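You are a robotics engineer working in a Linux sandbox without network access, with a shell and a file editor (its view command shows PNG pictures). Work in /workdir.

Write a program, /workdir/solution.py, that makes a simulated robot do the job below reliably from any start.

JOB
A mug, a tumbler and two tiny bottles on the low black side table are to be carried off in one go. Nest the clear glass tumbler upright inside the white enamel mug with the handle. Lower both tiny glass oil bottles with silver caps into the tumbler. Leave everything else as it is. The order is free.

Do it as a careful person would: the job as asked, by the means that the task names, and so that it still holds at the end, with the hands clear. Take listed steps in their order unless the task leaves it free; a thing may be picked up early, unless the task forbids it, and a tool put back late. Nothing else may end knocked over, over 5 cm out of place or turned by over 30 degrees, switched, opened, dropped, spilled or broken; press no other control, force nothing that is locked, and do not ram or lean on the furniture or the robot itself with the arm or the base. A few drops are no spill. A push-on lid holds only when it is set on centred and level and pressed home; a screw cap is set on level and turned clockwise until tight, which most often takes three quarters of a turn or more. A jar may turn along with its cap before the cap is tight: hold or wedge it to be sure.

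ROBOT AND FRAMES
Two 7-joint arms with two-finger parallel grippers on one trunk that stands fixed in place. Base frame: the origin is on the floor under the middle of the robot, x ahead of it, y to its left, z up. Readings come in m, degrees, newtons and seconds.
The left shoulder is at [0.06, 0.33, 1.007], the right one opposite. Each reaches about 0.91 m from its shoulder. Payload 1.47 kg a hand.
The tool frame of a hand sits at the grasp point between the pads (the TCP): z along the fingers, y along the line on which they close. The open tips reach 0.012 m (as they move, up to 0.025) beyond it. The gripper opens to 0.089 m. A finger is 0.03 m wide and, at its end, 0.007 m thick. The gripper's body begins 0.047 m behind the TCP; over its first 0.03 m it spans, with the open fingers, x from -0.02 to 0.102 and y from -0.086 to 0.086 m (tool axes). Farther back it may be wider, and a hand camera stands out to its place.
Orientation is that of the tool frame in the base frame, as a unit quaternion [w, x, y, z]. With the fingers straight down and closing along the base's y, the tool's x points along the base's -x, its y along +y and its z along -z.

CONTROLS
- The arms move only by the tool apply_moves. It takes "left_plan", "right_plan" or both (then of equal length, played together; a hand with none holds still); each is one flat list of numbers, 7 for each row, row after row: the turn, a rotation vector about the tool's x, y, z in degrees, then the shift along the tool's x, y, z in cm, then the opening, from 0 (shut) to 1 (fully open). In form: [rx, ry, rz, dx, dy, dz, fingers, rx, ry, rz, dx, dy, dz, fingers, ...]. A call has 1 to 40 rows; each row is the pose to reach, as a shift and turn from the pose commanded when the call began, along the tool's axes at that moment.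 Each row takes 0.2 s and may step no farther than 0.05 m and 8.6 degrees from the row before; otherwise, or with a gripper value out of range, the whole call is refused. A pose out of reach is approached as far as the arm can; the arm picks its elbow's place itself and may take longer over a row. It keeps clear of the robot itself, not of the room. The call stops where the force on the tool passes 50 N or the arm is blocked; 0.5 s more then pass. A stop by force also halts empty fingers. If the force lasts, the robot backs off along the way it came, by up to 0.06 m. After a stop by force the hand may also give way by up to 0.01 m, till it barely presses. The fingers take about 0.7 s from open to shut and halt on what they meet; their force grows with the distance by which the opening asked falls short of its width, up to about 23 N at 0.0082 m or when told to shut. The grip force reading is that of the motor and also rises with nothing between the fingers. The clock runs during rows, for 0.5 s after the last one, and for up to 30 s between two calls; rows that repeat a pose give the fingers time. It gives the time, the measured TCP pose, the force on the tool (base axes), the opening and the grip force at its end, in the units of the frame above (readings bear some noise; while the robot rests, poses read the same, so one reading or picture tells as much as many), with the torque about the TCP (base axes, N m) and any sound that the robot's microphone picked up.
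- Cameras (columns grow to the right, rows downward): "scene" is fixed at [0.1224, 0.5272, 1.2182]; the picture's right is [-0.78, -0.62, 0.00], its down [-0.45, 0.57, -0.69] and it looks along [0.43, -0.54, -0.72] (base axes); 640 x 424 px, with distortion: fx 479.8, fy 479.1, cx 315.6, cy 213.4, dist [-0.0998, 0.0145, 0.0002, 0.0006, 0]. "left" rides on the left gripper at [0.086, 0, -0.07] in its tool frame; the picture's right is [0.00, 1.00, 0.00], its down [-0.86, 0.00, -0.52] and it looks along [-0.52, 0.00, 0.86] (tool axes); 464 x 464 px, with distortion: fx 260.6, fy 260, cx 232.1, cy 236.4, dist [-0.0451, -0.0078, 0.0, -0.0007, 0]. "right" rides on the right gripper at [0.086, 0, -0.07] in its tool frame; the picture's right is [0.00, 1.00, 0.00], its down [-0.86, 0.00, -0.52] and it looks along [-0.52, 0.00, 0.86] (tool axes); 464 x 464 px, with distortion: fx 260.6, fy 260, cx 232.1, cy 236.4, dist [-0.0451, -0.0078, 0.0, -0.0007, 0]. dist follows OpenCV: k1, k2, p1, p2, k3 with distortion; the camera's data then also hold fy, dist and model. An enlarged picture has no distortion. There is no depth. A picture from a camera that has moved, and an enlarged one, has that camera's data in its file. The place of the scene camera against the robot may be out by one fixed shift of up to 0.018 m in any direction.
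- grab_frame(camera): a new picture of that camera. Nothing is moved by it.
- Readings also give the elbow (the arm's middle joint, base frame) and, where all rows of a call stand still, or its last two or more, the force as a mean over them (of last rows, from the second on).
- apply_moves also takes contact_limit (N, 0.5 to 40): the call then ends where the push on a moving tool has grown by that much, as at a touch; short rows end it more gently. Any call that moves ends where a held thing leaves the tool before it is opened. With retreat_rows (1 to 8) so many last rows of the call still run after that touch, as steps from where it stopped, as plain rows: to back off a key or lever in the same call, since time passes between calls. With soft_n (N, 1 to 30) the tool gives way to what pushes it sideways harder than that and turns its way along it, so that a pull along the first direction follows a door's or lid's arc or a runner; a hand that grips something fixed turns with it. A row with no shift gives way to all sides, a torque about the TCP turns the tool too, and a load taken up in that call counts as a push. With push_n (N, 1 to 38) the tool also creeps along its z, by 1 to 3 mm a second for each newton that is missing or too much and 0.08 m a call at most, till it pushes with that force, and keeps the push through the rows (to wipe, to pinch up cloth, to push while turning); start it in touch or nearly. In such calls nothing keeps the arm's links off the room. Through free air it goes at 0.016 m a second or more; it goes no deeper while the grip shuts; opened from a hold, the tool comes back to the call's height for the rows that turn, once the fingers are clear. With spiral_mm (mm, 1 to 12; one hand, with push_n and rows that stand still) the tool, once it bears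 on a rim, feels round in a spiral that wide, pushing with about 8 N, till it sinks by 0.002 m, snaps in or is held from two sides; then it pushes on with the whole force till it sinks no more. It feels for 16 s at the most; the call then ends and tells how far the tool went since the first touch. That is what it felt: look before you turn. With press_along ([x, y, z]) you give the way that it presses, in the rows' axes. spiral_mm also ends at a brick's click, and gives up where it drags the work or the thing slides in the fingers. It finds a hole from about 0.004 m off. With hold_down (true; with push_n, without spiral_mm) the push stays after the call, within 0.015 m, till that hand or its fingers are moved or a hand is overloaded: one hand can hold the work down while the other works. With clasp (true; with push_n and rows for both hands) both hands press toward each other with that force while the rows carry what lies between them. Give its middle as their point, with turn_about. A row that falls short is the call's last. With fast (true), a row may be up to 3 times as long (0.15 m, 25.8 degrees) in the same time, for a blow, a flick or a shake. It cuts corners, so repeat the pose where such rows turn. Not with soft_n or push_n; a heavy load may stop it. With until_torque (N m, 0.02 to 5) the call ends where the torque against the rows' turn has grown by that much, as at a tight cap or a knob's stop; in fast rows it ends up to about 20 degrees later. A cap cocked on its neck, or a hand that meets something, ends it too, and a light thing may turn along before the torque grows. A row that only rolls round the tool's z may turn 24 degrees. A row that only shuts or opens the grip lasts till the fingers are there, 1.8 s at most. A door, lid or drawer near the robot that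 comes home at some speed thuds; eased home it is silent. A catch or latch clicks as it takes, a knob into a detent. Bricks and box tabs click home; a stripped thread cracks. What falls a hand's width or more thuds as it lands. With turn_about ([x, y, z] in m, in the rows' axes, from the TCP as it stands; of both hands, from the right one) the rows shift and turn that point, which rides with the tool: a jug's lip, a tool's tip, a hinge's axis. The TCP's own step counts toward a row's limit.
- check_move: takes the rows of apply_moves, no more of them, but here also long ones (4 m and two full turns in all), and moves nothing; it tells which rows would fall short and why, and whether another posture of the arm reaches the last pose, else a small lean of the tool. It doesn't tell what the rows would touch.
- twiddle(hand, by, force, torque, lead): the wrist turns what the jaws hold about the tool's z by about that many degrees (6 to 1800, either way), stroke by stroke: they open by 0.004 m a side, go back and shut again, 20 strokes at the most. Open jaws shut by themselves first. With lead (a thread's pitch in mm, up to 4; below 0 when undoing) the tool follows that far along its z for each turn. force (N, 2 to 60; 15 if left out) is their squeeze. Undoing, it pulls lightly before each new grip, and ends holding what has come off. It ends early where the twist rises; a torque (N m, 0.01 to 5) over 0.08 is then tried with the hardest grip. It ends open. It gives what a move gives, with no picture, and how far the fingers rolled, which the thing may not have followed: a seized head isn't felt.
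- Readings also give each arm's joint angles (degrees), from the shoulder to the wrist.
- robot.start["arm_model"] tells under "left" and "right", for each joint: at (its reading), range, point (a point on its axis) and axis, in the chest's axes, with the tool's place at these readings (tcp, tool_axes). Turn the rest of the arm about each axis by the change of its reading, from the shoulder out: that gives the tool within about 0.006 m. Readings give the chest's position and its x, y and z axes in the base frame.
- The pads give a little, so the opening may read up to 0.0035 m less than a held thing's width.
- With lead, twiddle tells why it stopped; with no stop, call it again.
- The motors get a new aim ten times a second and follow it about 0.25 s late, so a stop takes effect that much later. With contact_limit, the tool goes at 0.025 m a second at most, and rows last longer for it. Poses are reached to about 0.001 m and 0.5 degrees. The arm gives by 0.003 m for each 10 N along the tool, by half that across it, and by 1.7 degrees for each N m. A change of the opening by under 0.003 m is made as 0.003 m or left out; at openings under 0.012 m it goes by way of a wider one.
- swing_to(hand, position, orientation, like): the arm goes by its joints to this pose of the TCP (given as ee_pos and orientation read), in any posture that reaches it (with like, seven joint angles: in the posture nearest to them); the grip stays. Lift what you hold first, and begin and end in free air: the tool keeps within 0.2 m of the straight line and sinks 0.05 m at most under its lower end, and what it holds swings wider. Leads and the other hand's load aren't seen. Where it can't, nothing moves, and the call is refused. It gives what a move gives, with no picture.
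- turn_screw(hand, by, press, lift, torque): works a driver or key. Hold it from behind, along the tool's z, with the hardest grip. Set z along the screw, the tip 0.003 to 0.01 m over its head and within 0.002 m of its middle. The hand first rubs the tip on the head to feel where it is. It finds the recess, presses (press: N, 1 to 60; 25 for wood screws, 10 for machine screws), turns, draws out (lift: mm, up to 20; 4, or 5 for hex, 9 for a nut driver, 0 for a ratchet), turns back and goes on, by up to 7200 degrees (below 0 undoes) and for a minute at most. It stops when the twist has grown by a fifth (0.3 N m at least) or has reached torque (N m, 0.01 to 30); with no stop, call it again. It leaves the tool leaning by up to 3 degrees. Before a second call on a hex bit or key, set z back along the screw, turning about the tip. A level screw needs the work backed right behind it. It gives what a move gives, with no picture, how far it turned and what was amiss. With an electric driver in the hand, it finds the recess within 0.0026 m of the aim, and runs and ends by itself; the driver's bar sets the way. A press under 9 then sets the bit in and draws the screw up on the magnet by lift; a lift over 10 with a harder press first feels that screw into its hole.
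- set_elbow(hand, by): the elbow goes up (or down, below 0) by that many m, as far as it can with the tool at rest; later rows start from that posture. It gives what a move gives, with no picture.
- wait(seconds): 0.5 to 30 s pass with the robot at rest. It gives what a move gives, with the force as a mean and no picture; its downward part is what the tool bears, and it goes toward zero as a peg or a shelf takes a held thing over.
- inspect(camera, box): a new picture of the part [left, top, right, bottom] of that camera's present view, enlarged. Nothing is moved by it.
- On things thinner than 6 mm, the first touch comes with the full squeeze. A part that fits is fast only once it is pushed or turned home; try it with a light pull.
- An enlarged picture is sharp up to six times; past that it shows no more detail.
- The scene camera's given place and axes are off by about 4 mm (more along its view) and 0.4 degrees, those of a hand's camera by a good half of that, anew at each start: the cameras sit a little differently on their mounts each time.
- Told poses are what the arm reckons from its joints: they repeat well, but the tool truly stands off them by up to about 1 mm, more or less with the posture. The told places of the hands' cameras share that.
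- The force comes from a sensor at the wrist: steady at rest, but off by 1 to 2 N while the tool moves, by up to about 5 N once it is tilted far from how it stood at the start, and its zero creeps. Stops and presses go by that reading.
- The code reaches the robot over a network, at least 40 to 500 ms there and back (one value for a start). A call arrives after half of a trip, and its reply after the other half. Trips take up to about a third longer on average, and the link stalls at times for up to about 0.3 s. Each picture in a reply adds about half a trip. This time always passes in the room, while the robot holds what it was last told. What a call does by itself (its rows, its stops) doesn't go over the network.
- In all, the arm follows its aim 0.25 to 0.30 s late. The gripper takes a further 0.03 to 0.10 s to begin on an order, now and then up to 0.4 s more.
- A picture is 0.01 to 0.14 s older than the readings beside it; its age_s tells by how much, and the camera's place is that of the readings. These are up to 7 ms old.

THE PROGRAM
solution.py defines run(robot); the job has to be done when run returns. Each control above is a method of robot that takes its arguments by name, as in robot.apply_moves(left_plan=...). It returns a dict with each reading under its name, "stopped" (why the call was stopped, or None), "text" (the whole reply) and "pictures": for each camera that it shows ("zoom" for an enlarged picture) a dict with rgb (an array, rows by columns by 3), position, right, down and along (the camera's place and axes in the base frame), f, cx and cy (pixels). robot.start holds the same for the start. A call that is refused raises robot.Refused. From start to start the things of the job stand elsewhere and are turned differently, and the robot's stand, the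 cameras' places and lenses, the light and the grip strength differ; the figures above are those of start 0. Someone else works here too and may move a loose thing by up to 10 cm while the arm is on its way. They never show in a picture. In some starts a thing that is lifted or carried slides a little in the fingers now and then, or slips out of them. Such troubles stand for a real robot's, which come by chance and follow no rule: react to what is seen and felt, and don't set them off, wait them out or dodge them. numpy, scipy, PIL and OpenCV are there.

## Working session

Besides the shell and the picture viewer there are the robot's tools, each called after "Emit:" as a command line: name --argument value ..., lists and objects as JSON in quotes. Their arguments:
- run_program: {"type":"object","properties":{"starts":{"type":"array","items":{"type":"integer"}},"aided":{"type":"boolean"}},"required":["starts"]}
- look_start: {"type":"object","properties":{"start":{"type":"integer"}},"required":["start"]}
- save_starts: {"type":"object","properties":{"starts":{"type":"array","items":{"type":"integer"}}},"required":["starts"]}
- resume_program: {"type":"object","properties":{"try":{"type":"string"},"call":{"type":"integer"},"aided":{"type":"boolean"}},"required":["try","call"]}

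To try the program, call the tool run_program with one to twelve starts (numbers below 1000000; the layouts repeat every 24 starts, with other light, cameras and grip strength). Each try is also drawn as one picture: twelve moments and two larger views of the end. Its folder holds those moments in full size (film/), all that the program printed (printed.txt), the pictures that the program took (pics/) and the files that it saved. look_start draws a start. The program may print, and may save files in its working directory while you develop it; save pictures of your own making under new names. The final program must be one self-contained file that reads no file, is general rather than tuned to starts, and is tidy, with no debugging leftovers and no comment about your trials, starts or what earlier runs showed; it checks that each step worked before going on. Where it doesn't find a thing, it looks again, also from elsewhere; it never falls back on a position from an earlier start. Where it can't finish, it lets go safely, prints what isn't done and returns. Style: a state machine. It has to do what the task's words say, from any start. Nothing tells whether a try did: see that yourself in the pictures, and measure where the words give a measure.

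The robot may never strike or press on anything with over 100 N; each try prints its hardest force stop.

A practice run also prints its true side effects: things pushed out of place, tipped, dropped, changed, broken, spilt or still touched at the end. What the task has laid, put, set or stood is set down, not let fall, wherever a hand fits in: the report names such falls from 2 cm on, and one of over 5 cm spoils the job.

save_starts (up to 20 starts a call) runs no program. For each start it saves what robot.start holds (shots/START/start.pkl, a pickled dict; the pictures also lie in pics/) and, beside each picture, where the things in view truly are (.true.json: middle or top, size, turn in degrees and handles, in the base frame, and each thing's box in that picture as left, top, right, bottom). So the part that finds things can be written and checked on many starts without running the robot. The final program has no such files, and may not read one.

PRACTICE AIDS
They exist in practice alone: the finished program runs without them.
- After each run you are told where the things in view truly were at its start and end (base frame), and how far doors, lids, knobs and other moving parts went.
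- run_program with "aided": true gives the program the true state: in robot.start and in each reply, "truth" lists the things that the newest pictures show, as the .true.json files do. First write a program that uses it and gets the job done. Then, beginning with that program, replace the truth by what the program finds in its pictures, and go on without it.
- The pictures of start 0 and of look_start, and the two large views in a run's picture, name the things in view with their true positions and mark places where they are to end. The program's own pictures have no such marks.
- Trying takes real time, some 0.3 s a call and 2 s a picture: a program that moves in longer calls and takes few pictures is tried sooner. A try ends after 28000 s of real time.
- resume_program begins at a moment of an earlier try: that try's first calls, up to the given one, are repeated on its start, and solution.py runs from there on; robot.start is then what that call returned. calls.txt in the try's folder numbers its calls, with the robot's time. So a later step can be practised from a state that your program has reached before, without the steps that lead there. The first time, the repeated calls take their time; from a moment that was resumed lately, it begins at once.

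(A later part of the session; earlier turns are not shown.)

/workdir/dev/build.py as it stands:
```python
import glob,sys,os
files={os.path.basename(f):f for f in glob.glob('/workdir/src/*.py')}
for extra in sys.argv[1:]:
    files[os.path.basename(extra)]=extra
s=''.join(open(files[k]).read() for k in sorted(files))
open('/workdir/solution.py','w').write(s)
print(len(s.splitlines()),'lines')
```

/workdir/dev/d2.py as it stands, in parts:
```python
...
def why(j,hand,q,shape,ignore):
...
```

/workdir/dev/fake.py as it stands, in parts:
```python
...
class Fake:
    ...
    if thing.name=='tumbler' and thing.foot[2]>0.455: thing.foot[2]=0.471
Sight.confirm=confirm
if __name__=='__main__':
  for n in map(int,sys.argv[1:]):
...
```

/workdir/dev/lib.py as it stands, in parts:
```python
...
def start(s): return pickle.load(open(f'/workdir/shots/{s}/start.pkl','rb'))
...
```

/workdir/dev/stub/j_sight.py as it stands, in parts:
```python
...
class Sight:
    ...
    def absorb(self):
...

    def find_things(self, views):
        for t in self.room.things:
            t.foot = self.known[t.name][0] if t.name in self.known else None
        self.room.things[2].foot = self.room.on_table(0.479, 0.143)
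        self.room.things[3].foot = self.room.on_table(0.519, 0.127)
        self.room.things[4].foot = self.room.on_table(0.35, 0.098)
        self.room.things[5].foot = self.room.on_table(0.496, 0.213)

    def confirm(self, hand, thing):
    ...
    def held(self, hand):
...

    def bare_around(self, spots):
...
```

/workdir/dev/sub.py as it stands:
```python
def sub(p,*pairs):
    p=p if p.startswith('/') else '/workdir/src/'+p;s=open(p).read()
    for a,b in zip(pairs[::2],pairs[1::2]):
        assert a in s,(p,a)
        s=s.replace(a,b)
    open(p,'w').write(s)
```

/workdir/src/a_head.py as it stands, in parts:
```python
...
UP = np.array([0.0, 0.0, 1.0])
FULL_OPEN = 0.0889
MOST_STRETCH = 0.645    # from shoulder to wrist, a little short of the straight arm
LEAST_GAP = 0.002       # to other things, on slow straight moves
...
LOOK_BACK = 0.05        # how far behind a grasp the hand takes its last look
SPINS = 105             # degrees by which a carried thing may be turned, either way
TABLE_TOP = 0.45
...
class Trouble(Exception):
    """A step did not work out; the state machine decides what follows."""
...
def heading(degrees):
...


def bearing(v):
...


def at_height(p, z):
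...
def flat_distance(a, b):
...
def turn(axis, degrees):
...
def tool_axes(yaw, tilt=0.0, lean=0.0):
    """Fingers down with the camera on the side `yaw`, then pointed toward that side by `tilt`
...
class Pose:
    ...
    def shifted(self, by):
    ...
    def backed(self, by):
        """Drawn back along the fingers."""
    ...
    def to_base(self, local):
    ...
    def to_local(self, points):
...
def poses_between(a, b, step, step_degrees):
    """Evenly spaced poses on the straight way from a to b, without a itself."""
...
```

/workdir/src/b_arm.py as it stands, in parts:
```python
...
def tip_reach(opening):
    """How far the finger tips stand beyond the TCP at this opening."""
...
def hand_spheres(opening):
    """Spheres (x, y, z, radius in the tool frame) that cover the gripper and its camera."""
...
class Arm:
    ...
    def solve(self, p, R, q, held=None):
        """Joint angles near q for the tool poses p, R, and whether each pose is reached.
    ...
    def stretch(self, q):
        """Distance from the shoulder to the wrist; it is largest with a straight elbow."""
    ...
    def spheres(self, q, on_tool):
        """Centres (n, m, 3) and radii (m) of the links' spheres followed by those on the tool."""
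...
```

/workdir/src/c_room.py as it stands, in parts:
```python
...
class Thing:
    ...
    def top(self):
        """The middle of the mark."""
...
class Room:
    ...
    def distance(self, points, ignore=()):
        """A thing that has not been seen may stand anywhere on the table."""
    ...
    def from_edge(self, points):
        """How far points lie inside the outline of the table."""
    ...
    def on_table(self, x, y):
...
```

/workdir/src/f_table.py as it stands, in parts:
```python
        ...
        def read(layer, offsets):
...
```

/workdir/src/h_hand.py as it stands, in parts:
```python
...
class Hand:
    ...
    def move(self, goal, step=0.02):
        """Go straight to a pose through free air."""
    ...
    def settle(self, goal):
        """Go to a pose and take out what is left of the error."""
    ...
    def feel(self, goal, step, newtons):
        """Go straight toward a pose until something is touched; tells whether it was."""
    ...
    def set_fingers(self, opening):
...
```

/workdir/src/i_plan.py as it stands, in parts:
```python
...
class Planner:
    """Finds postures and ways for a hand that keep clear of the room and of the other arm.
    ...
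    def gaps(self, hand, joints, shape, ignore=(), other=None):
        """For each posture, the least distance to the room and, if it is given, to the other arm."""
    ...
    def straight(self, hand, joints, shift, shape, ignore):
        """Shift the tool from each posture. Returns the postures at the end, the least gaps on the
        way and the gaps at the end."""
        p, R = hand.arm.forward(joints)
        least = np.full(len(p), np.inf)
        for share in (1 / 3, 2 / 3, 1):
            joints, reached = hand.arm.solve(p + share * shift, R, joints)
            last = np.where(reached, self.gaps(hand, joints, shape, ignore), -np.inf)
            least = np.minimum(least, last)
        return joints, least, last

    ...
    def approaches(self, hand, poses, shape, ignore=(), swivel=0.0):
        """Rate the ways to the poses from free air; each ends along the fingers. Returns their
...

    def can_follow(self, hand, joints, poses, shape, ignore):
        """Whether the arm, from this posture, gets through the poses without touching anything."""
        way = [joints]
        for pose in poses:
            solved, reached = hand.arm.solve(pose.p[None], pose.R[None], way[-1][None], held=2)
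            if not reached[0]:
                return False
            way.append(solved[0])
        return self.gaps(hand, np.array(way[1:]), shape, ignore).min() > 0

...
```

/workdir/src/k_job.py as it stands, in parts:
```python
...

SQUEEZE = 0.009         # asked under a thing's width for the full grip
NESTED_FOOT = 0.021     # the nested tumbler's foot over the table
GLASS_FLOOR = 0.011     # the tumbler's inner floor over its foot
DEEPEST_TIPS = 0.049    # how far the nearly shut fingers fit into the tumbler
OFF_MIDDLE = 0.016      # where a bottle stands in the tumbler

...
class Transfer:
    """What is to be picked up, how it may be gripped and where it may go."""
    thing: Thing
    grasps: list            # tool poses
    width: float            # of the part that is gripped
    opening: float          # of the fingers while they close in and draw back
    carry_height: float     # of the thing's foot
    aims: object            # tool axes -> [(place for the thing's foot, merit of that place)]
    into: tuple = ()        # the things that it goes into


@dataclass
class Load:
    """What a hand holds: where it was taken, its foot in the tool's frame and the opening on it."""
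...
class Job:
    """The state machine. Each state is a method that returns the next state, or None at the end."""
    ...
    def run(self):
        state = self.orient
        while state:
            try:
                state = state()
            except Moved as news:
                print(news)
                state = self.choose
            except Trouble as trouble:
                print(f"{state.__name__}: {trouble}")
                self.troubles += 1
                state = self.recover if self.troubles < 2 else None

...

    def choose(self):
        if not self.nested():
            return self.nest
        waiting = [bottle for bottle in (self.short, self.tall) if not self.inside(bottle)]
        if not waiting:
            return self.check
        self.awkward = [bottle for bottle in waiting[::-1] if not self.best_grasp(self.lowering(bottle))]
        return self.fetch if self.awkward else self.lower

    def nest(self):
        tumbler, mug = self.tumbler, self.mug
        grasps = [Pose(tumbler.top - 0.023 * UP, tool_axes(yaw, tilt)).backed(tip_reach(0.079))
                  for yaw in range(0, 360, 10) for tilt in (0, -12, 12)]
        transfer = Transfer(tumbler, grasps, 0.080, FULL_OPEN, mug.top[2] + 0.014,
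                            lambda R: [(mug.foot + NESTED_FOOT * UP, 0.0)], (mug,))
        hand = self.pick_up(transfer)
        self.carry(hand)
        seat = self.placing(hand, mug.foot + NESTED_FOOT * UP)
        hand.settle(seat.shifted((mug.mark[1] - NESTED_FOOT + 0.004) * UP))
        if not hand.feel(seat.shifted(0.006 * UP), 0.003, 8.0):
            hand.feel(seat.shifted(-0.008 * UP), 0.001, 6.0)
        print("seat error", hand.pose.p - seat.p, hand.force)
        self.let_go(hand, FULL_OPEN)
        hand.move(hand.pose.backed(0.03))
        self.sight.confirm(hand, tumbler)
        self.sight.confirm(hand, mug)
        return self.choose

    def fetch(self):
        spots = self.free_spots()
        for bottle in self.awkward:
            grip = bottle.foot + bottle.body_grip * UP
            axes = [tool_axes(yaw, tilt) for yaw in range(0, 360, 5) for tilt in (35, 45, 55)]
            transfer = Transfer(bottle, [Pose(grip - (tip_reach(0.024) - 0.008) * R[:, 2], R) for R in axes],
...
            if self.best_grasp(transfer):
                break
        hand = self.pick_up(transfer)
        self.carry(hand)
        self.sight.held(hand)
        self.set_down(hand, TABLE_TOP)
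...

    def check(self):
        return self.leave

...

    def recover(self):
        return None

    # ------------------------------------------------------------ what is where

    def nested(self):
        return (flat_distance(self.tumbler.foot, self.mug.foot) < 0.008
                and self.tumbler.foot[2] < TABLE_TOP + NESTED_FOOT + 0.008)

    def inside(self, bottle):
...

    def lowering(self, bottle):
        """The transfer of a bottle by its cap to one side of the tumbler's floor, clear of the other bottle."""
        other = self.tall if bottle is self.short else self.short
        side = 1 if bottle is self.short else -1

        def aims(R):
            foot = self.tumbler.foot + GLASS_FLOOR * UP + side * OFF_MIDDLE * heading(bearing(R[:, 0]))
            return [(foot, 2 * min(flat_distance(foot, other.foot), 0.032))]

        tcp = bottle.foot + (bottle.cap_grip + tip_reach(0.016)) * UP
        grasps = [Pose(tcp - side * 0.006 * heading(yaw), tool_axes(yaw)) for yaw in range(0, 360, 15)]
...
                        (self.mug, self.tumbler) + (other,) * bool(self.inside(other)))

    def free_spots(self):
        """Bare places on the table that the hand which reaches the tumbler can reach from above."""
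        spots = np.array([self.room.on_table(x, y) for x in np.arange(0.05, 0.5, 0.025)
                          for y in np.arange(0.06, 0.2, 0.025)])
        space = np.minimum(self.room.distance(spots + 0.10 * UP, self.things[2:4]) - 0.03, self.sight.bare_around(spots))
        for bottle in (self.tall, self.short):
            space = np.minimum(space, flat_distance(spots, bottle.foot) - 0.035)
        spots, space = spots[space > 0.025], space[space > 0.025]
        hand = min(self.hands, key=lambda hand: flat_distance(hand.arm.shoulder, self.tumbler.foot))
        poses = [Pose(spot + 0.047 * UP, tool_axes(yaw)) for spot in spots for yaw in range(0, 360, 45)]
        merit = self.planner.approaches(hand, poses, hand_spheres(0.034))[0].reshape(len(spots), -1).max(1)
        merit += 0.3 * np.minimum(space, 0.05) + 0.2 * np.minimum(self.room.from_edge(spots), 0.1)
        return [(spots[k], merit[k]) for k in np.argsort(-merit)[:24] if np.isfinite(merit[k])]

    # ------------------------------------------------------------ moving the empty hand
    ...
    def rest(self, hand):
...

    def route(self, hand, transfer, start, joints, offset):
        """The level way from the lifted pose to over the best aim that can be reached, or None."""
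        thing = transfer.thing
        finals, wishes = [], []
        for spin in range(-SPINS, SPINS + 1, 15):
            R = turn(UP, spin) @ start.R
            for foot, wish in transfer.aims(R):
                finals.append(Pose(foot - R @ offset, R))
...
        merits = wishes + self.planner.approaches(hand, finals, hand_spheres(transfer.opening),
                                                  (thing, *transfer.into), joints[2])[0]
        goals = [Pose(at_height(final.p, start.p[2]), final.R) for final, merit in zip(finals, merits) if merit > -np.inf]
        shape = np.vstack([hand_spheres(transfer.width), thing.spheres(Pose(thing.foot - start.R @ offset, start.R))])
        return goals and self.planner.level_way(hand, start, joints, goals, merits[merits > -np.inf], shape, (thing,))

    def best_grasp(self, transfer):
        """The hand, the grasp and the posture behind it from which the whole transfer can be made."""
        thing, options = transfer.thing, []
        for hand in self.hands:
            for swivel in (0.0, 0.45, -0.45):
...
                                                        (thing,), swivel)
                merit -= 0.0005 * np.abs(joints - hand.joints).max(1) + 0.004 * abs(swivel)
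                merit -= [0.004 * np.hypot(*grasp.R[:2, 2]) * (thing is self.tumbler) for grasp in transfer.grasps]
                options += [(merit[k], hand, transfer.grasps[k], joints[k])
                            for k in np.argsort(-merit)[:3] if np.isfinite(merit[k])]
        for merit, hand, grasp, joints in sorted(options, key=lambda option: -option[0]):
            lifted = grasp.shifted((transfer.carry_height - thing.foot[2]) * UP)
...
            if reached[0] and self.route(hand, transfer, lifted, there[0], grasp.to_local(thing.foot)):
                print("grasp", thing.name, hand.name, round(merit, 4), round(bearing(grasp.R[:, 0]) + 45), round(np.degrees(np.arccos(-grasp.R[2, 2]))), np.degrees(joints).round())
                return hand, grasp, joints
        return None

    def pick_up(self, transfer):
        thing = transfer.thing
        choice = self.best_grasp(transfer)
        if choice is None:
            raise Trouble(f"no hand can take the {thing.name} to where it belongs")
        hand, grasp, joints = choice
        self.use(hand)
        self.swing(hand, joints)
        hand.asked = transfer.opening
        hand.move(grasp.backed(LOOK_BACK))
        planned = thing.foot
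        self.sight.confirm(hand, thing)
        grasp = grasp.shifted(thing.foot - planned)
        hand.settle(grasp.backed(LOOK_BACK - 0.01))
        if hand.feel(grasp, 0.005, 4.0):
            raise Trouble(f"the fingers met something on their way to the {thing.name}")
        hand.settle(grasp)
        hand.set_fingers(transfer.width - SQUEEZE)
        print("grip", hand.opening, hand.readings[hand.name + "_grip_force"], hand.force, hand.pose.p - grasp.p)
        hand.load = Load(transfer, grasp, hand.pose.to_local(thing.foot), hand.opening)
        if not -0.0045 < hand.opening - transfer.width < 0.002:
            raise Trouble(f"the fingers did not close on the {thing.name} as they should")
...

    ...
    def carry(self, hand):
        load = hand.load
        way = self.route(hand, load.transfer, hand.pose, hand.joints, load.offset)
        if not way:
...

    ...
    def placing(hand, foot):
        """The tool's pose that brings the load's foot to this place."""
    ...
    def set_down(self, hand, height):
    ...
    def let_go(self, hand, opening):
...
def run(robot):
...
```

```bash
cd /workdir/dev; python3 - <<'E'
from sub import sub
s=open('/workdir/src/i_plan.py').read()
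a=s.index('    def can_follow(')
s=s[:a]+'''    def margins(self, hand, joints, gap):
        """The gaps, but no more than what is left of the arm's reach."""
        return np.minimum(gap, MOST_STRETCH - hand.arm.stretch(joints) + LEAST_GAP)

    def follow(self, hand, joints, poses, shape, ignore):
        """The least margin that the arm keeps on its way from this posture through the poses."""
        way = [joints]
        for pose in poses:
            solved, reached = hand.arm.solve(pose.p[None], pose.R[None], way[-1][None], held=2)
            if not reached[0]:
                return -np.inf
            way.append(solved[0])
        way = np.array(way[1:])
        return self.margins(hand, way, self.gaps(hand, way, shape, ignore)).min()

    def level_way(self, hand, start, joints, goals, merits, shape, ignore):
        """A way over the table to one of the goals that only shifts level and turns about the
        vertical, so that what is held stays upright. Returns its poses and its least margin."""
        cell, spins = 0.0125, np.arange(-SPINS, SPINS + 1, 15.0)
        table = self.room.table
        ends = table.to_local([pose.p for pose in [start, *goals]])
        xs, ys = (np.arange(ends[0, k] % cell, ends[:, k].max() + 0.05, cell) for k in (0, 1))
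        S, X, Y = np.meshgrid(spins, xs[xs > ends[:, 0].min() - 0.05], ys, indexing="ij")
        p = table.to_base(np.column_stack([X.ravel(), Y.ravel(), np.full(X.size, ends[0, 2])]))
        R = Rotation.from_rotvec(S.reshape(-1, 1) * UP, degrees=True).as_matrix() @ start.R
        postures, gap = self.postures(hand, p, R, shape, ignore, joints[2])
        gap = np.minimum(self.margins(hand, postures, gap), self.room.from_edge(p + R @ shape[-1, :3]) - 0.018)

        def node(pose):
            spin = bearing((pose.R @ start.R.T)[:, 0])
            return np.argmin(flat_distance(p, pose.p) + np.abs(S.ravel() - spin))

        first = node(start)
        gap[first] = max(gap[first], LEAST_GAP)
        graph = grid_graph(S.shape, 1 + (0.015 / np.clip(gap, 1e-4, 0.03)) ** 2, gap > 0, postures)
        cost, before = dijkstra(graph, directed=False, indices=first, return_predecessors=True)
        rating = merits - 2e-5 * cost[[node(goal) for goal in goals]]
        for k in np.argsort(-rating)[:min(4, np.isfinite(rating).sum())]:
            nodes = [node(goals[k])]
            while nodes[0] != first:
                nodes.insert(0, before[nodes[0]])
            track = ndimage.convolve1d(np.column_stack([p[nodes], S.ravel()[nodes]]), [0.15, 0.7, 0.15], axis=0)
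            way = [start]
            for pose in [Pose(row[:3], turn(UP, row[3]) @ start.R) for row in track[1:-1]] + [goals[k]]:
                way += poses_between(way[-1], pose, 0.022, 7.6)
            margin = self.follow(hand, joints, way[1:], shape, ignore)
            if margin > 0:
                return way[1:], margin
        return None, -np.inf


def grid_graph(size, toll, free, postures):
    """The graph that joins the free cells of a 3-D grid to neighbours with a like posture."""
    index = np.arange(len(toll)).reshape(size)
    edges = []
    for step in itertools.product((-1, 0, 1), repeat=3):
        if step > (0, 0, 0):
            a, b = (index[tuple(slice(max(-way * d, 0), n - max(way * d, 0)) for d, n in zip(step, size))].ravel()
                    for way in (1, -1))
            change = np.abs(postures[a] - postures[b]).max(1)
            keep = free[a] & free[b] & (change < 0.6)
            weight = (np.linalg.norm(step) + change) * (toll[a] + toll[b])
            edges.append((weight[keep], a[keep], b[keep]))
    weight, a, b = map(np.concatenate, zip(*edges))
    return coo_matrix((weight, (a, b)), (len(toll), len(toll))).tocsr()


'''
s=s.replace("hand.arm.solve(p + share * shift, R, joints)","hand.arm.solve(p + share * shift, R, joints, held=2)")
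open('/workdir/src/i_plan.py','w').write(s)

s=open('/workdir/src/k_job.py').read()
a=s.index('    def route(');b=s.index('    def pick_up(')
s=s[:a]+'''    def route(self, hand, transfer, start, joints, offset):
        """The level way from the lifted pose to over the best aim, and the least margin on it."""
        thing = transfer.thing
        finals, wishes = [], []
        for spin in range(-SPINS, SPINS + 1, 15):
            R = turn(UP, spin) @ start.R
            for foot, wish in transfer.aims(R):
                finals.append(Pose(foot - R @ offset, R))
                wishes.append(wish)
        merits = wishes + self.planner.approaches(hand, finals, hand_spheres(transfer.opening),
                                                  (thing, *transfer.into), joints[2])[0]
        possible = np.flatnonzero(merits > -np.inf)
        if not len(possible):
            return None, -np.inf
        goals = [Pose(at_height(finals[k].p, start.p[2]), finals[k].R) for k in possible]
        shape = np.vstack([hand_spheres(transfer.width), thing.spheres(Pose(thing.foot - start.R @ offset, start.R))])
        return self.planner.level_way(hand, start, joints, goals, merits[possible], shape, (thing,))

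    def plan(self, transfer):
        """Settle on the hand and the grasp that leave the most room over the whole transfer."""
        thing, options = transfer.thing, []
        for hand, swivel in itertools.product(self.hands, (0.0, 0.45, -0.45)):
            merit, joints = self.planner.approaches(hand, transfer.grasps, hand_spheres(transfer.opening),
                                                    (thing,), swivel)
            liking = transfer.likings - 0.0005 * np.abs(joints - hand.joints).max(1) - 0.004 * abs(swivel)
            options += [(merit[k] + liking[k], merit[k], hand, transfer.grasps[k], joints[k])
                        for k in np.argsort(-merit - liking)[:3] if merit[k] > -np.inf]
        for _, merit, hand, grasp, joints in sorted(options, key=lambda option: -option[0]):
            if merit > transfer.margin + 0.002:
                lifted = grasp.shifted((transfer.carry_height - thing.foot[2]) * UP)
                there, reached = hand.arm.solve(lifted.p[None], lifted.R[None], joints[None], held=2)
                if reached[0]:
                    margin = min(merit, self.route(hand, transfer, lifted, there[0], grasp.to_local(thing.foot))[1])
                    if margin > transfer.margin:
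                        transfer.margin, transfer.choice = margin, (hand, grasp, joints)
            if transfer.margin > ROOMY:
                break
        if transfer.choice:
            hand, grasp, joints = transfer.choice
            print("grasp", thing.name, hand.name, round(transfer.margin, 4), round(bearing(grasp.R[:, 0]) + 45), round(np.degrees(np.arccos(-grasp.R[2, 2]))), np.degrees(joints).round())
        return transfer

'''+s[b:]
a=s.index('    def choose(');b=s.index('    def check(')
s=s[:a]+'''    def choose(self):
        if not self.nested():
            self.transfer = self.plan(self.nesting())
            return self.nest
        waiting = [bottle for bottle in (self.tall, self.short) if not self.inside(bottle)]
        for bottle in waiting:
            self.transfer = self.plan(self.lowering(bottle))
            if self.transfer.margin > ROOMY:
                return self.lower
            fetching = self.plan(self.fetching(bottle))
            if fetching.margin > self.transfer.margin:
                self.transfer = fetching
                return self.fetch
            if self.transfer.choice:
                return self.lower
        if waiting:
            raise Trouble(f"no hand can get at the {waiting[0].name}")
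        return self.check

    def nest(self):
        tumbler, mug = self.tumbler, self.mug
        hand = self.pick_up(self.transfer)
        self.carry(hand)
        seat = self.placing(hand, mug.foot + NESTED_FOOT * UP)
        hand.settle(seat.shifted((mug.mark[1] - NESTED_FOOT + 0.004) * UP))
        if not hand.feel(seat.shifted(0.006 * UP), 0.003, 8.0):
            hand.feel(seat.shifted(-0.008 * UP), 0.001, 6.0)
        print("seat error", hand.pose.p - seat.p, hand.force)
        self.let_go(hand, FULL_OPEN)
        self.sight.confirm(hand, tumbler)
        self.sight.confirm(hand, mug)
        return self.choose

    def fetch(self):
        hand = self.pick_up(self.transfer)
        self.carry(hand)
        self.sight.held(hand)
        self.set_down(hand, TABLE_TOP)
        self.let_go(hand, self.transfer.opening)
        self.sight.confirm(hand, self.transfer.thing)
        return self.choose

    def lower(self):
        transfer = self.transfer
        hand = self.pick_up(transfer)
        self.carry(hand)
        floor = self.placing(hand, transfer.aims(hand.pose.R)[0][0])
        deepest = self.tumbler.top[2] - DEEPEST_TIPS + tip_reach(hand.opening)
        hand.settle(Pose(at_height(floor.p, hand.pose.p[2]), floor.R))
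        lowest = Pose(at_height(floor.p, max(floor.p[2] - 0.005, deepest)), floor.R)
        if not hand.feel(lowest.shifted(0.009 * UP), 0.005, 3.0):
            hand.feel(lowest, 0.001, 2.5)
        print("bottle over floor", hand.pose.p - floor.p, hand.force)
        self.let_go(hand, transfer.width + 0.005)
        hand.asked = FULL_OPEN
        hand.move(hand.pose.backed(0.05))
        self.sight.confirm(hand, transfer.thing)
        return self.choose

'''+s[b:]
a=s.index('    def lowering(');b=s.index('    def free_spots(')
s=s[:a]+'''    def nesting(self):
        """The transfer of the tumbler, taken by its outside, into the mug."""
        slants = list(itertools.product(range(0, 360, 10), (0, -12, 12)))
        grasps = [Pose(self.tumbler.top - 0.023 * UP, tool_axes(*slant)).backed(tip_reach(0.079)) for slant in slants]
        return Transfer(self.tumbler, grasps, 0.080, FULL_OPEN, self.mug.top[2] + 0.014,
                        lambda R: [(self.mug.foot + NESTED_FOOT * UP, 0.0)], (self.mug,),
                        np.array([-0.003 * bool(tilt) for _, tilt in slants]))

    def fetching(self, bottle):
        """The transfer of a bottle, taken by its body with slanted fingers, to a free spot."""
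        grip = bottle.foot + bottle.body_grip * UP
        grasps = [Pose(grip, tool_axes(yaw, tilt)).backed(tip_reach(0.024) - 0.008)
                  for yaw in range(0, 360, 5) for tilt in (35, 45, 55)]
        spots = self.free_spots(bottle)
        return Transfer(bottle, grasps, 0.024, 0.035, TABLE_TOP + 0.012, lambda R: spots)

    def lowering(self, bottle):
        """The transfer of a bottle by its cap to one side of the tumbler's floor, clear of the other bottle."""
        other = self.tall if bottle is self.short else self.short
        side = 1 if bottle is self.short else -1

        def aims(R):
            foot = self.tumbler.foot + GLASS_FLOOR * UP + side * OFF_MIDDLE * heading(bearing(R[:, 0]))
            return [(foot, 4 * min(flat_distance(foot, other.foot), 0.04))]

        tcp = bottle.foot + (bottle.cap_grip + tip_reach(0.016)) * UP
        grasps = [Pose(tcp - side * 0.007 * heading(yaw), tool_axes(yaw)) for yaw in range(0, 360, 15)]
        return Transfer(bottle, grasps, 0.016, 0.034, self.tumbler.top[2] + 0.012, aims,
                        (self.mug, self.tumbler) + (other,) * bool(self.inside(other)))

'''+s[b:]
open('/workdir/src/k_job.py','w').write(s)
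sub('k_job.py','''    into: tuple = ()        # the things that it goes into
''','''    into: tuple = ()        # the things that it goes into
    likings: object = 0.0   # added to the merits of the grasps
    choice: tuple = None    # once planned: the hand, the grasp and the posture to begin from
    margin: float = 0.0     # the least room that this choice leaves
''','OFF_MIDDLE = 0.016 ','OFF_MIDDLE = 0.017 ','DEEPEST_TIPS = 0.049','DEEPEST_TIPS = 0.047',
'SQUEEZE = 0.009 ','ROOMY = 0.007           # a margin beyond which no better plan is looked for\nSQUEEZE = 0.009 ',
'def free_spots(self):','def free_spots(self, bottle):',
'''        spots = np.array([self.room.on_table(x, y) for x in np.arange(0.05, 0.5, 0.025)
                          for y in np.arange(0.06, 0.2, 0.025)])
        space = np.minimum(self.room.distance(spots + 0.10 * UP, self.things[2:4]) - 0.03, self.sight.bare_around(spots))
        for bottle in (self.tall, self.short):
            space = np.minimum(space, flat_distance(spots, bottle.foot) - 0.035)
        spots, space = spots[space > 0.025], space[space > 0.025]
''','''        spots = np.array([self.room.on_table(x, y) for x in np.arange(0.05, 0.5, 0.025)
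                          for y in np.arange(0.055, 0.2, 0.025)])
        space = self.sight.bare_around(spots)
        for thing in self.things:
            space = np.minimum(space, flat_distance(spots, thing.foot) - thing.cover[0][0] - 0.015)
        spots, space = spots[space > 0.025], space[space > 0.025]
''',"approaches(hand, poses, hand_spheres(0.034))[0]","approaches(hand, poses, hand_spheres(0.034), (bottle,))[0]",
'for spot in spots for yaw in range(0, 360, 45)]','for spot in spots for yaw in range(0, 360, 30)]',
'''        merit += 0.3 * np.minimum(space, 0.05) + 0.2 * np.minimum(self.room.from_edge(spots), 0.1)
        return [(spots[k], merit[k]) for k in np.argsort(-merit)[:24] if np.isfinite(merit[k])]
''','''        liking = merit + 0.2 * np.minimum(space, 0.05) + 0.1 * np.minimum(self.room.from_edge(spots), 0.1)
        return [(spots[k], liking[k]) for k in np.flatnonzero(merit > ROOMY + 0.004)]
''','''        choice = self.best_grasp(transfer)
        if choice is None:
''','''        if transfer.choice is None:
''','hand, grasp, joints = choice','hand, grasp, joints = transfer.choice',
'way = self.route(hand, load.transfer, hand.pose, hand.joints, load.offset)','way, margin = self.route(hand, load.transfer, hand.pose, hand.joints, load.offset)\n        print("carry", round(margin, 4), way and self.room.table.to_local(way[-1].p).round(3), np.degrees(hand.joints).round())',
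'''    def recover(self):
        return None
''','''    def recover(self):
        for hand in self.hands:
            if hand.load:
                hand.load = None
                hand.move(hand.pose.shifted(LOOK_BACK * UP))
                hand.set_fingers(FULL_OPEN)
            self.rest(hand)
        return self.survey
''','self.troubles < 2','self.troubles < 5')
sub('/workdir/dev/stub/j_sight.py','''        self.room.things[2].foot = self.room.on_table(0.479, 0.143)
        self.room.things[3].foot = self.room.on_table(0.519, 0.127)
''','','''    def find_things(self, views):
''','''    def find_things(self, views):
        self.absorb()
''')
sub('/workdir/dev/fake.py',"Sight.confirm=confirm","Sight.confirm=confirm\nJob.recover=lambda self:None")
E
python3 build.py stub/j_sight.py; (timeout 550 python3 fake.py 0 1 3 5 > o1.txt 2>&1 & timeout 550 python3 fake.py 6 9 10 18 >o2.txt 2>&1; wait); cat o1.txt o2.txt | grep -v "^grip\|^set down\|^seat\|^bottle over" | uniq
```

```text
1154 lines
=== start 0
grasp tumbler left 0.012 -75 0 [ 24.  43.   0. 114.  -0.  23. -96.]
carry 0.012 [0.085 0.258 0.628] [ 24.  47.  -0. 112.  -0.  21. -96.]
grasp tall bottle right 0.0051 80 45 [  8.  68.   0. 118. -24. -51.  -4.]
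carry 0.0124 [0.226 0.093 0.504] [ 11.  91.   5.  80. -23. -35.  -2.]
grasp tall bottle left 0.012 60 0 [ 24.  39.   0. 130.  -0.  11.  39.]
carry -inf None [ 33.  41.  -1. 123.   1.  16.  46.]
lower: no way to carry the tall bottle
ssGsGssGsssGsGsGsmmmmmmmmmmmmmsssssmmmmmmmmZmmmmsssssmmmmmm 9.9
=== start 1
grasp tumbler left 0.012 -25 0 [ 22.  29.   0. 148.  -0.   4. -48.]
carry 0.012 [0.085 0.258 0.628] [ 22.  35.  -0. 145.  -0.  -0. -48.]
grasp tall bottle right 0.0056 80 45 [ 37.  69.   0. 111.   2. -45.   0.]
carry 0.012 [0.448 0.043 0.504] [ 39.  96.  -1.  64.   5. -25.  -0.]
grasp tall bottle left 0.012 -60 0 [ 30.  51.   0. 102.  -0.  27. -75.]
carry 0.012 [0.076 0.263 0.639] [ 30.  50.   0. 103.  -0.  27. -75.]
grasp short bottle left 0.0054 50 45 [ 34.  82.  26.  85.  61. -57. -34.]
carry 0.0054 [0.264 0.176 0.494] [ 34. 102.  17.  52.  64. -41. -44.]
grasp short bottle left 0.012 15 0 [ -2.  42.   0. 128.  -0.  10. -32.]
carry 0.012 [0.094 0.253 0.622] [  8.  42.  -1. 128.   2.  11. -24.]
ssGssGssGssssGsGsGsmmmmmmmmmmmmmsssssmmmmmmmmZmmmmsssssmmmmmmmmmmmmmmsssmmmmmmmmZmmmmssmmmmmmmmmmmmmmss 19.0
=== start 3
grasp tumbler left 0.012 -35 0 [ 71.  44. -26. 120.  44.  26. -70.]
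carry 0.012 [0.085 0.258 0.628] [ 68.  48. -23. 118.  47.  23. -72.]
grasp tall bottle right 0.0056 80 45 [-25.  74.  26. 109. -25. -30. -34.]
carry 0.012 [0.223 0.093 0.504] [-12. 100.  32.  68. -24. -17. -36.]
grasp tall bottle left 0.012 60 0 [ 54.  53. -26. 105.  42.  31.  15.]
carry 0.012 [0.085 0.248 0.639] [ 59.  57. -27.  96.  40.  37.  25.]
grasp short bottle right 0.0129 50 45 [ 11.  72.   0. 108.   6. -44.  -0.]
carry 0.0129 [0.223 0.093 0.494] [ 18.  99.  -4.  62.  16. -25.  -2.]
grasp short bottle left 0.012 45 0 [ 60.  59. -26.  97.  42.  34.   9.]
carry 0.012 [0.085 0.268 0.622] [ 60.  59. -26.  97.  42.  34.   9.]
sssGsGssGssssGsGssGsmmmmmmmmmmmmmsssssmmmmmmmmZmmmmsssssmmmmmmmmmmmmmmsssssmmmmmmmmZmmmmsssssmmmmmmmmmmmmmmss 14.7
=== start 5
grasp tumbler left 0.012 -75 0 [ 22.  37.   0. 128.   0.  16. -98.]
carry 0.012 [0.085 0.258 0.628] [ 22.  42.   0. 126.   0.  13. -98.]
grasp tall bottle right 0.0054 80 35 [ 18.  60.   0. 124. -16. -38.  -2.]
carry 0.0132 [0.448 0.045 0.506] [ 20.  83.   3.  88. -13. -26.  -1.]
grasp tall bottle left 0.012 -75 0 [ 41.  63.   0.  77.   0.  40. -79.]
carry 0.012 [0.08  0.267 0.639] [ 41.  62.  -0.  77.   0.  40. -79.]
grasp short bottle right 0.0129 50 45 [ 33.  70.   0. 120.  24. -54.   5.]
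carry 0.0129 [0.201 0.168 0.494] [ 38.  93.  -5.  80.  34. -35.   0.]
grasp short bottle left 0.012 0 0 [ 20.  40.   0. 134.   0.   6. -25.]
carry 0.012 [0.09  0.249 0.622] [ 20.  39.   0. 134.   0.   7. -25.]
ssGssGssGsssGsGsGsmmmmmmmmmmmmmsssssmmmmmmmmZmmmmsssssmmmmmmmmmmmmmmsssssmmmmmmmmZmmmmsssssmmmmmmmmmmmmmmms 16.3
=== start 6
grasp tumbler left 0.012 -55 0 [ 16.  25.   0. 164.  -0.  -8. -84.]
carry 0.012 [0.085 0.258 0.628] [ 16.  33.  -0. 161.  -0. -13. -84.]
grasp tall bottle right 0.0047 80 45 [ 45.  69.   0. 112.  10. -46.   0.]
carry 0.0129 [0.448 0.043 0.504] [ 47.  96.  -4.  65.  14. -26.  -1.]
grasp tall bottle left 0.012 -60 0 [ 29.  45.   0. 115.   0.  20. -77.]
carry 0.012 [0.076 0.263 0.639] [ 29.  44.  -0. 115.   0.  20. -77.]
grasp short bottle left 0.0129 50 45 [ 54.  72.   0. 106.  61. -44.  -3.]
carry 0.0146 [0.467 0.046 0.494] [ 46.  92.  -7.  83.  51. -36.   0.]
grasp short bottle left 0.012 60 0 [ 37.  48.   0. 113.   0.  19.  52.]
carry 0.012 [0.094 0.253 0.622] [ 29.  49.   0. 110.  -1.  21.  45.]
mssGssGssGssssGsGsGsmmmmmmmmmmmmmsssssmmmmmmmmZmmmmssssssmmmmmmmmmmmmmmsssmmmmmmmmZmmmmsssmmmmmmmmmmmmmmmss 17.8
=== start 9
grasp tumbler left 0.0095 -75 0 [ 35.  53.   0.  92.  -0.  35. -85.]
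carry 0.0095 [0.085 0.258 0.628] [ 32.  68.   0.  69.  -0.  44. -88.]
grasp tall bottle right 0.0025 80 45 [  3.  75.  26. 106.   2. -39. -36.]
carry 0.0129 [0.223 0.093 0.504] [ 19. 102.  23.  55.   6. -19. -36.]
grasp tall bottle left 0.012 60 0 [ 10.  39.   0. 129.  -0.  12.  25.]
carry 0.012 [0.085 0.248 0.639] [ 19.  40.  -1. 126.   2.  14.  32.]
grasp short bottle right 0.0052 50 35 [ 57.  75. -26.  82. 124.  -2. -74.]
   SHORT right
carry -inf None [ 52. 110. -47.  44.  65.  12.   9.]
fetch: no way to carry the short bottle
sssGssGssGssssGsGsGsmmmmmmmmmmmmmmsssssmmmmmmmmZmmmmsssssmmmmmmmmmmmmmmsssssmmmmmmmm 15.5
=== start 10
grasp tumbler left 0.0107 105 12 [  7.  31.   0. 154. -85. -11. 151.]
carry -inf None [ 27.  38. -14. 155. -65. -22. 138.]
nest: no way to carry the tumbler
ssGssGssGsssGsGssGsmmmmmm 4.7
=== start 18
grasp tumbler left 0.012 -85 0 [ 40.  28.   0. 151.  -0.   1. -90.]
carry 0.012 [0.085 0.258 0.628] [ 40.  34.  -0. 149.  -0.  -3. -90.]
grasp tall bottle right 0.0056 80 45 [ 25.  68.   0. 126.  -8. -59.  -3.]
carry 0.0126 [0.448 0.043 0.504] [ 27.  88.   2.  90.  -6. -43.  -3.]
grasp tall bottle left 0.012 -75 0 [ 41.  55.   0.  94.  -0.  31. -79.]
carry 0.012 [0.078 0.265 0.639] [ 41.  54.  -0.  94.  -0.  32. -79.]
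grasp short bottle right 0.0129 50 45 [ 41.  70.   0. 121.  31. -54.   8.]
carry 0.0127 [0.179 0.169 0.494] [ 46.  92.  -6.  82.  40. -36.   1.]
grasp short bottle left 0.012 -45 0 [ 15.  37.   0. 146.  -0.  -3. -75.]
carry 0.012 [0.092 0.251 0.622] [ 15.  36.  -0. 146.  -0.  -2. -75.]
ssGssGssGsssGsGsGsmmmmmmmmmmmmmsssssmmmmmmmmZmmmmssssssmmmmmmmmmmmmmmsssssmmmmmmmmZmmmmsssssmmmmmmmmmmmmmmss 15.8
```

```bash
cd /workdir/dev; cat > d1.py <<'E'
from d2 import *
import fake
V=[False]
oa=Planner.approaches
def ap(self,hand,poses,shape,ignore=(),swivel=0.):
    m,j=oa(self,hand,poses,shape,ignore,swivel)
    if V[0]:
        p, R = np.array([pose.p for pose in poses]), np.array([pose.R for pose in poses])
        q,g=self.postures(hand,p,R,shape,ignore,swivel);k=g.argmax()
        print(' ap',hand.name,len(poses),round(swivel,2),'ik',np.isfinite(g).sum(),'gap',(g>0.002).sum(),'fin',np.isfinite(m).sum(),m.max().round(4),np.degrees(q[k]).round(),why(J,hand,q[k],shape,ignore)[:2])
    return m,j
Planner.approaches=ap
of=Planner.follow
def fo(self,hand,joints,poses,shape,ignore):
    r=of(self,hand,joints,poses,shape,ignore)
    if V[0]:
        print('  follow',r)
        for i,pose in enumerate(poses):
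            s,ok=hand.arm.solve(pose.p[None], pose.R[None], joints[None], held=2);joints=s[0]
            if not ok[0] or i%6==0: print('    ',i,ok[0],np.degrees(joints).round(),why(J,hand,joints,shape,ignore)[:1],J.room.table.to_local(pose.p).round(3))
            if not ok[0]: break
    return r
Planner.follow=fo
og=grid_graph
def gg(size,toll,free,postures):
    if V[0]: print('  grid',size,free.sum())
    return og(size,toll,free,postures)
fake.grid_graph=gg
oc=Job.carry
def carry(self,hand):
    load=hand.load
    if self.route(hand, load.transfer, hand.pose, hand.joints, load.offset)[0] is None:
        V[0]=True;self.route(hand, load.transfer, hand.pose, hand.joints, load.offset);V[0]=False
    oc(self,hand)
Job.carry=carry
for n in map(int,sys.argv[1:]):
    print('=====',n);f=Fake(n);J=Job(f);J.run()
E
python3 d1.py 0 10 9 | grep -v "^grip\|^set down\|^seat\|^bottle over" | cut -c1-220 | head -90
```

```text
===== 0
grasp tumbler left 0.012 -75 0 [ 24.  43.   0. 114.  -0.  23. -96.]
carry 0.012 [0.085 0.258 0.628] [ 24.  47.  -0. 112.  -0.  21. -96.]
grasp tall bottle right 0.0051 80 45 [  8.  68.   0. 118. -24. -51.  -4.]
carry 0.0124 [0.226 0.093 0.504] [ 11.  91.   5.  80. -23. -35.  -2.]
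grasp tall bottle left 0.012 60 0 [ 24.  39.   0. 130.  -0.  11.  39.]
 ap left 15 -0.01 ik 13 gap 13 fin 0 -inf [  7.  54.  -1. 129. -11.  -3.  62.] [(0.037, 'F8', -9), (0.047, 'T1', -13)]
carry -inf None [ 33.  41.  -1. 123.   1.  16.  46.]
lower: no way to carry the tall bottle
===== 10
grasp tumbler left 0.0107 105 12 [  7.  31.   0. 154. -85. -11. 151.]
 ap left 15 -0.24 ik 13 gap 13 fin 12 0.02 [ 16.  52. -14. 134.  59.  14. -53.] [(0.047, 'T1', -13), (0.049, 'F7', 8)]
  grid (15, 15, 25) 3715
  follow -inf
     0 True [ 24.  39. -14. 153. -70. -21. 141.] [(0.047, 'T0', 15)] [0.171 0.052 0.627]
     6 False [  11.   42.  -14.  136. -111.  -21.  171.] [(0.047, 'T1', -13)] [0.171 0.127 0.627]
  follow -inf
     0 True [ 24.  39. -14. 153. -70. -21. 141.] [(0.047, 'T0', 15)] [0.171 0.052 0.627]
     6 False [  11.   42.  -14.  136. -111.  -21.  171.] [(0.047, 'T1', -13)] [0.171 0.127 0.627]
  follow -inf
     0 True [ 24.  39. -14. 153. -70. -21. 141.] [(0.047, 'T0', 15)] [0.171 0.052 0.627]
     6 False [  11.   42.  -14.  136. -111.  -21.  171.] [(0.047, 'T1', -13)] [0.171 0.127 0.627]
  follow -inf
     0 True [ 24.  39. -14. 153. -70. -21. 141.] [(0.047, 'T0', 15)] [0.171 0.052 0.627]
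     6 False [  11.   42.  -14.  136. -111.  -21.  171.] [(0.047, 'T1', -13)] [0.171 0.127 0.627]
carry -inf None [ 27.  38. -14. 155. -65. -22. 138.]
nest: no way to carry the tumbler
===== 9
grasp tumbler left 0.0095 -75 0 [ 35.  53.   0.  92.  -0.  35. -85.]
carry 0.0095 [0.085 0.258 0.628] [ 32.  68.   0.  69.  -0.  44. -88.]
grasp tall bottle right 0.0025 80 45 [  3.  75.  26. 106.   2. -39. -36.]
carry 0.0129 [0.223 0.093 0.504] [ 19. 102.  23.  55.   6. -19. -36.]
grasp tall bottle left 0.012 60 0 [ 10.  39.   0. 129.  -0.  12.  25.]
carry 0.012 [0.085 0.248 0.639] [ 19.  40.  -1. 126.   2.  14.  32.]
grasp short bottle right 0.0052 50 35 [ 57.  75. -26.  82. 124.  -2. -74.]
   SHORT right
   SHORT right
   SHORT right
   SHORT right
   SHORT right
   SHORT right
   SHORT right
   SHORT right
   SHORT right
   SHORT right
   SHORT right
   SHORT right
 ap right 435 -0.82 ik 180 gap 88 fin 75 0.019 [ 69. 100. -47.  54. -77. -19. 136.] [(0.019, 'F0', 19), (0.032, 'T2', -12)]
  grid (15, 45, 16) 1442
carry -inf None [ 52. 110. -47.  44.  65.  12.   9.]
fetch: no way to carry the short bottle
```

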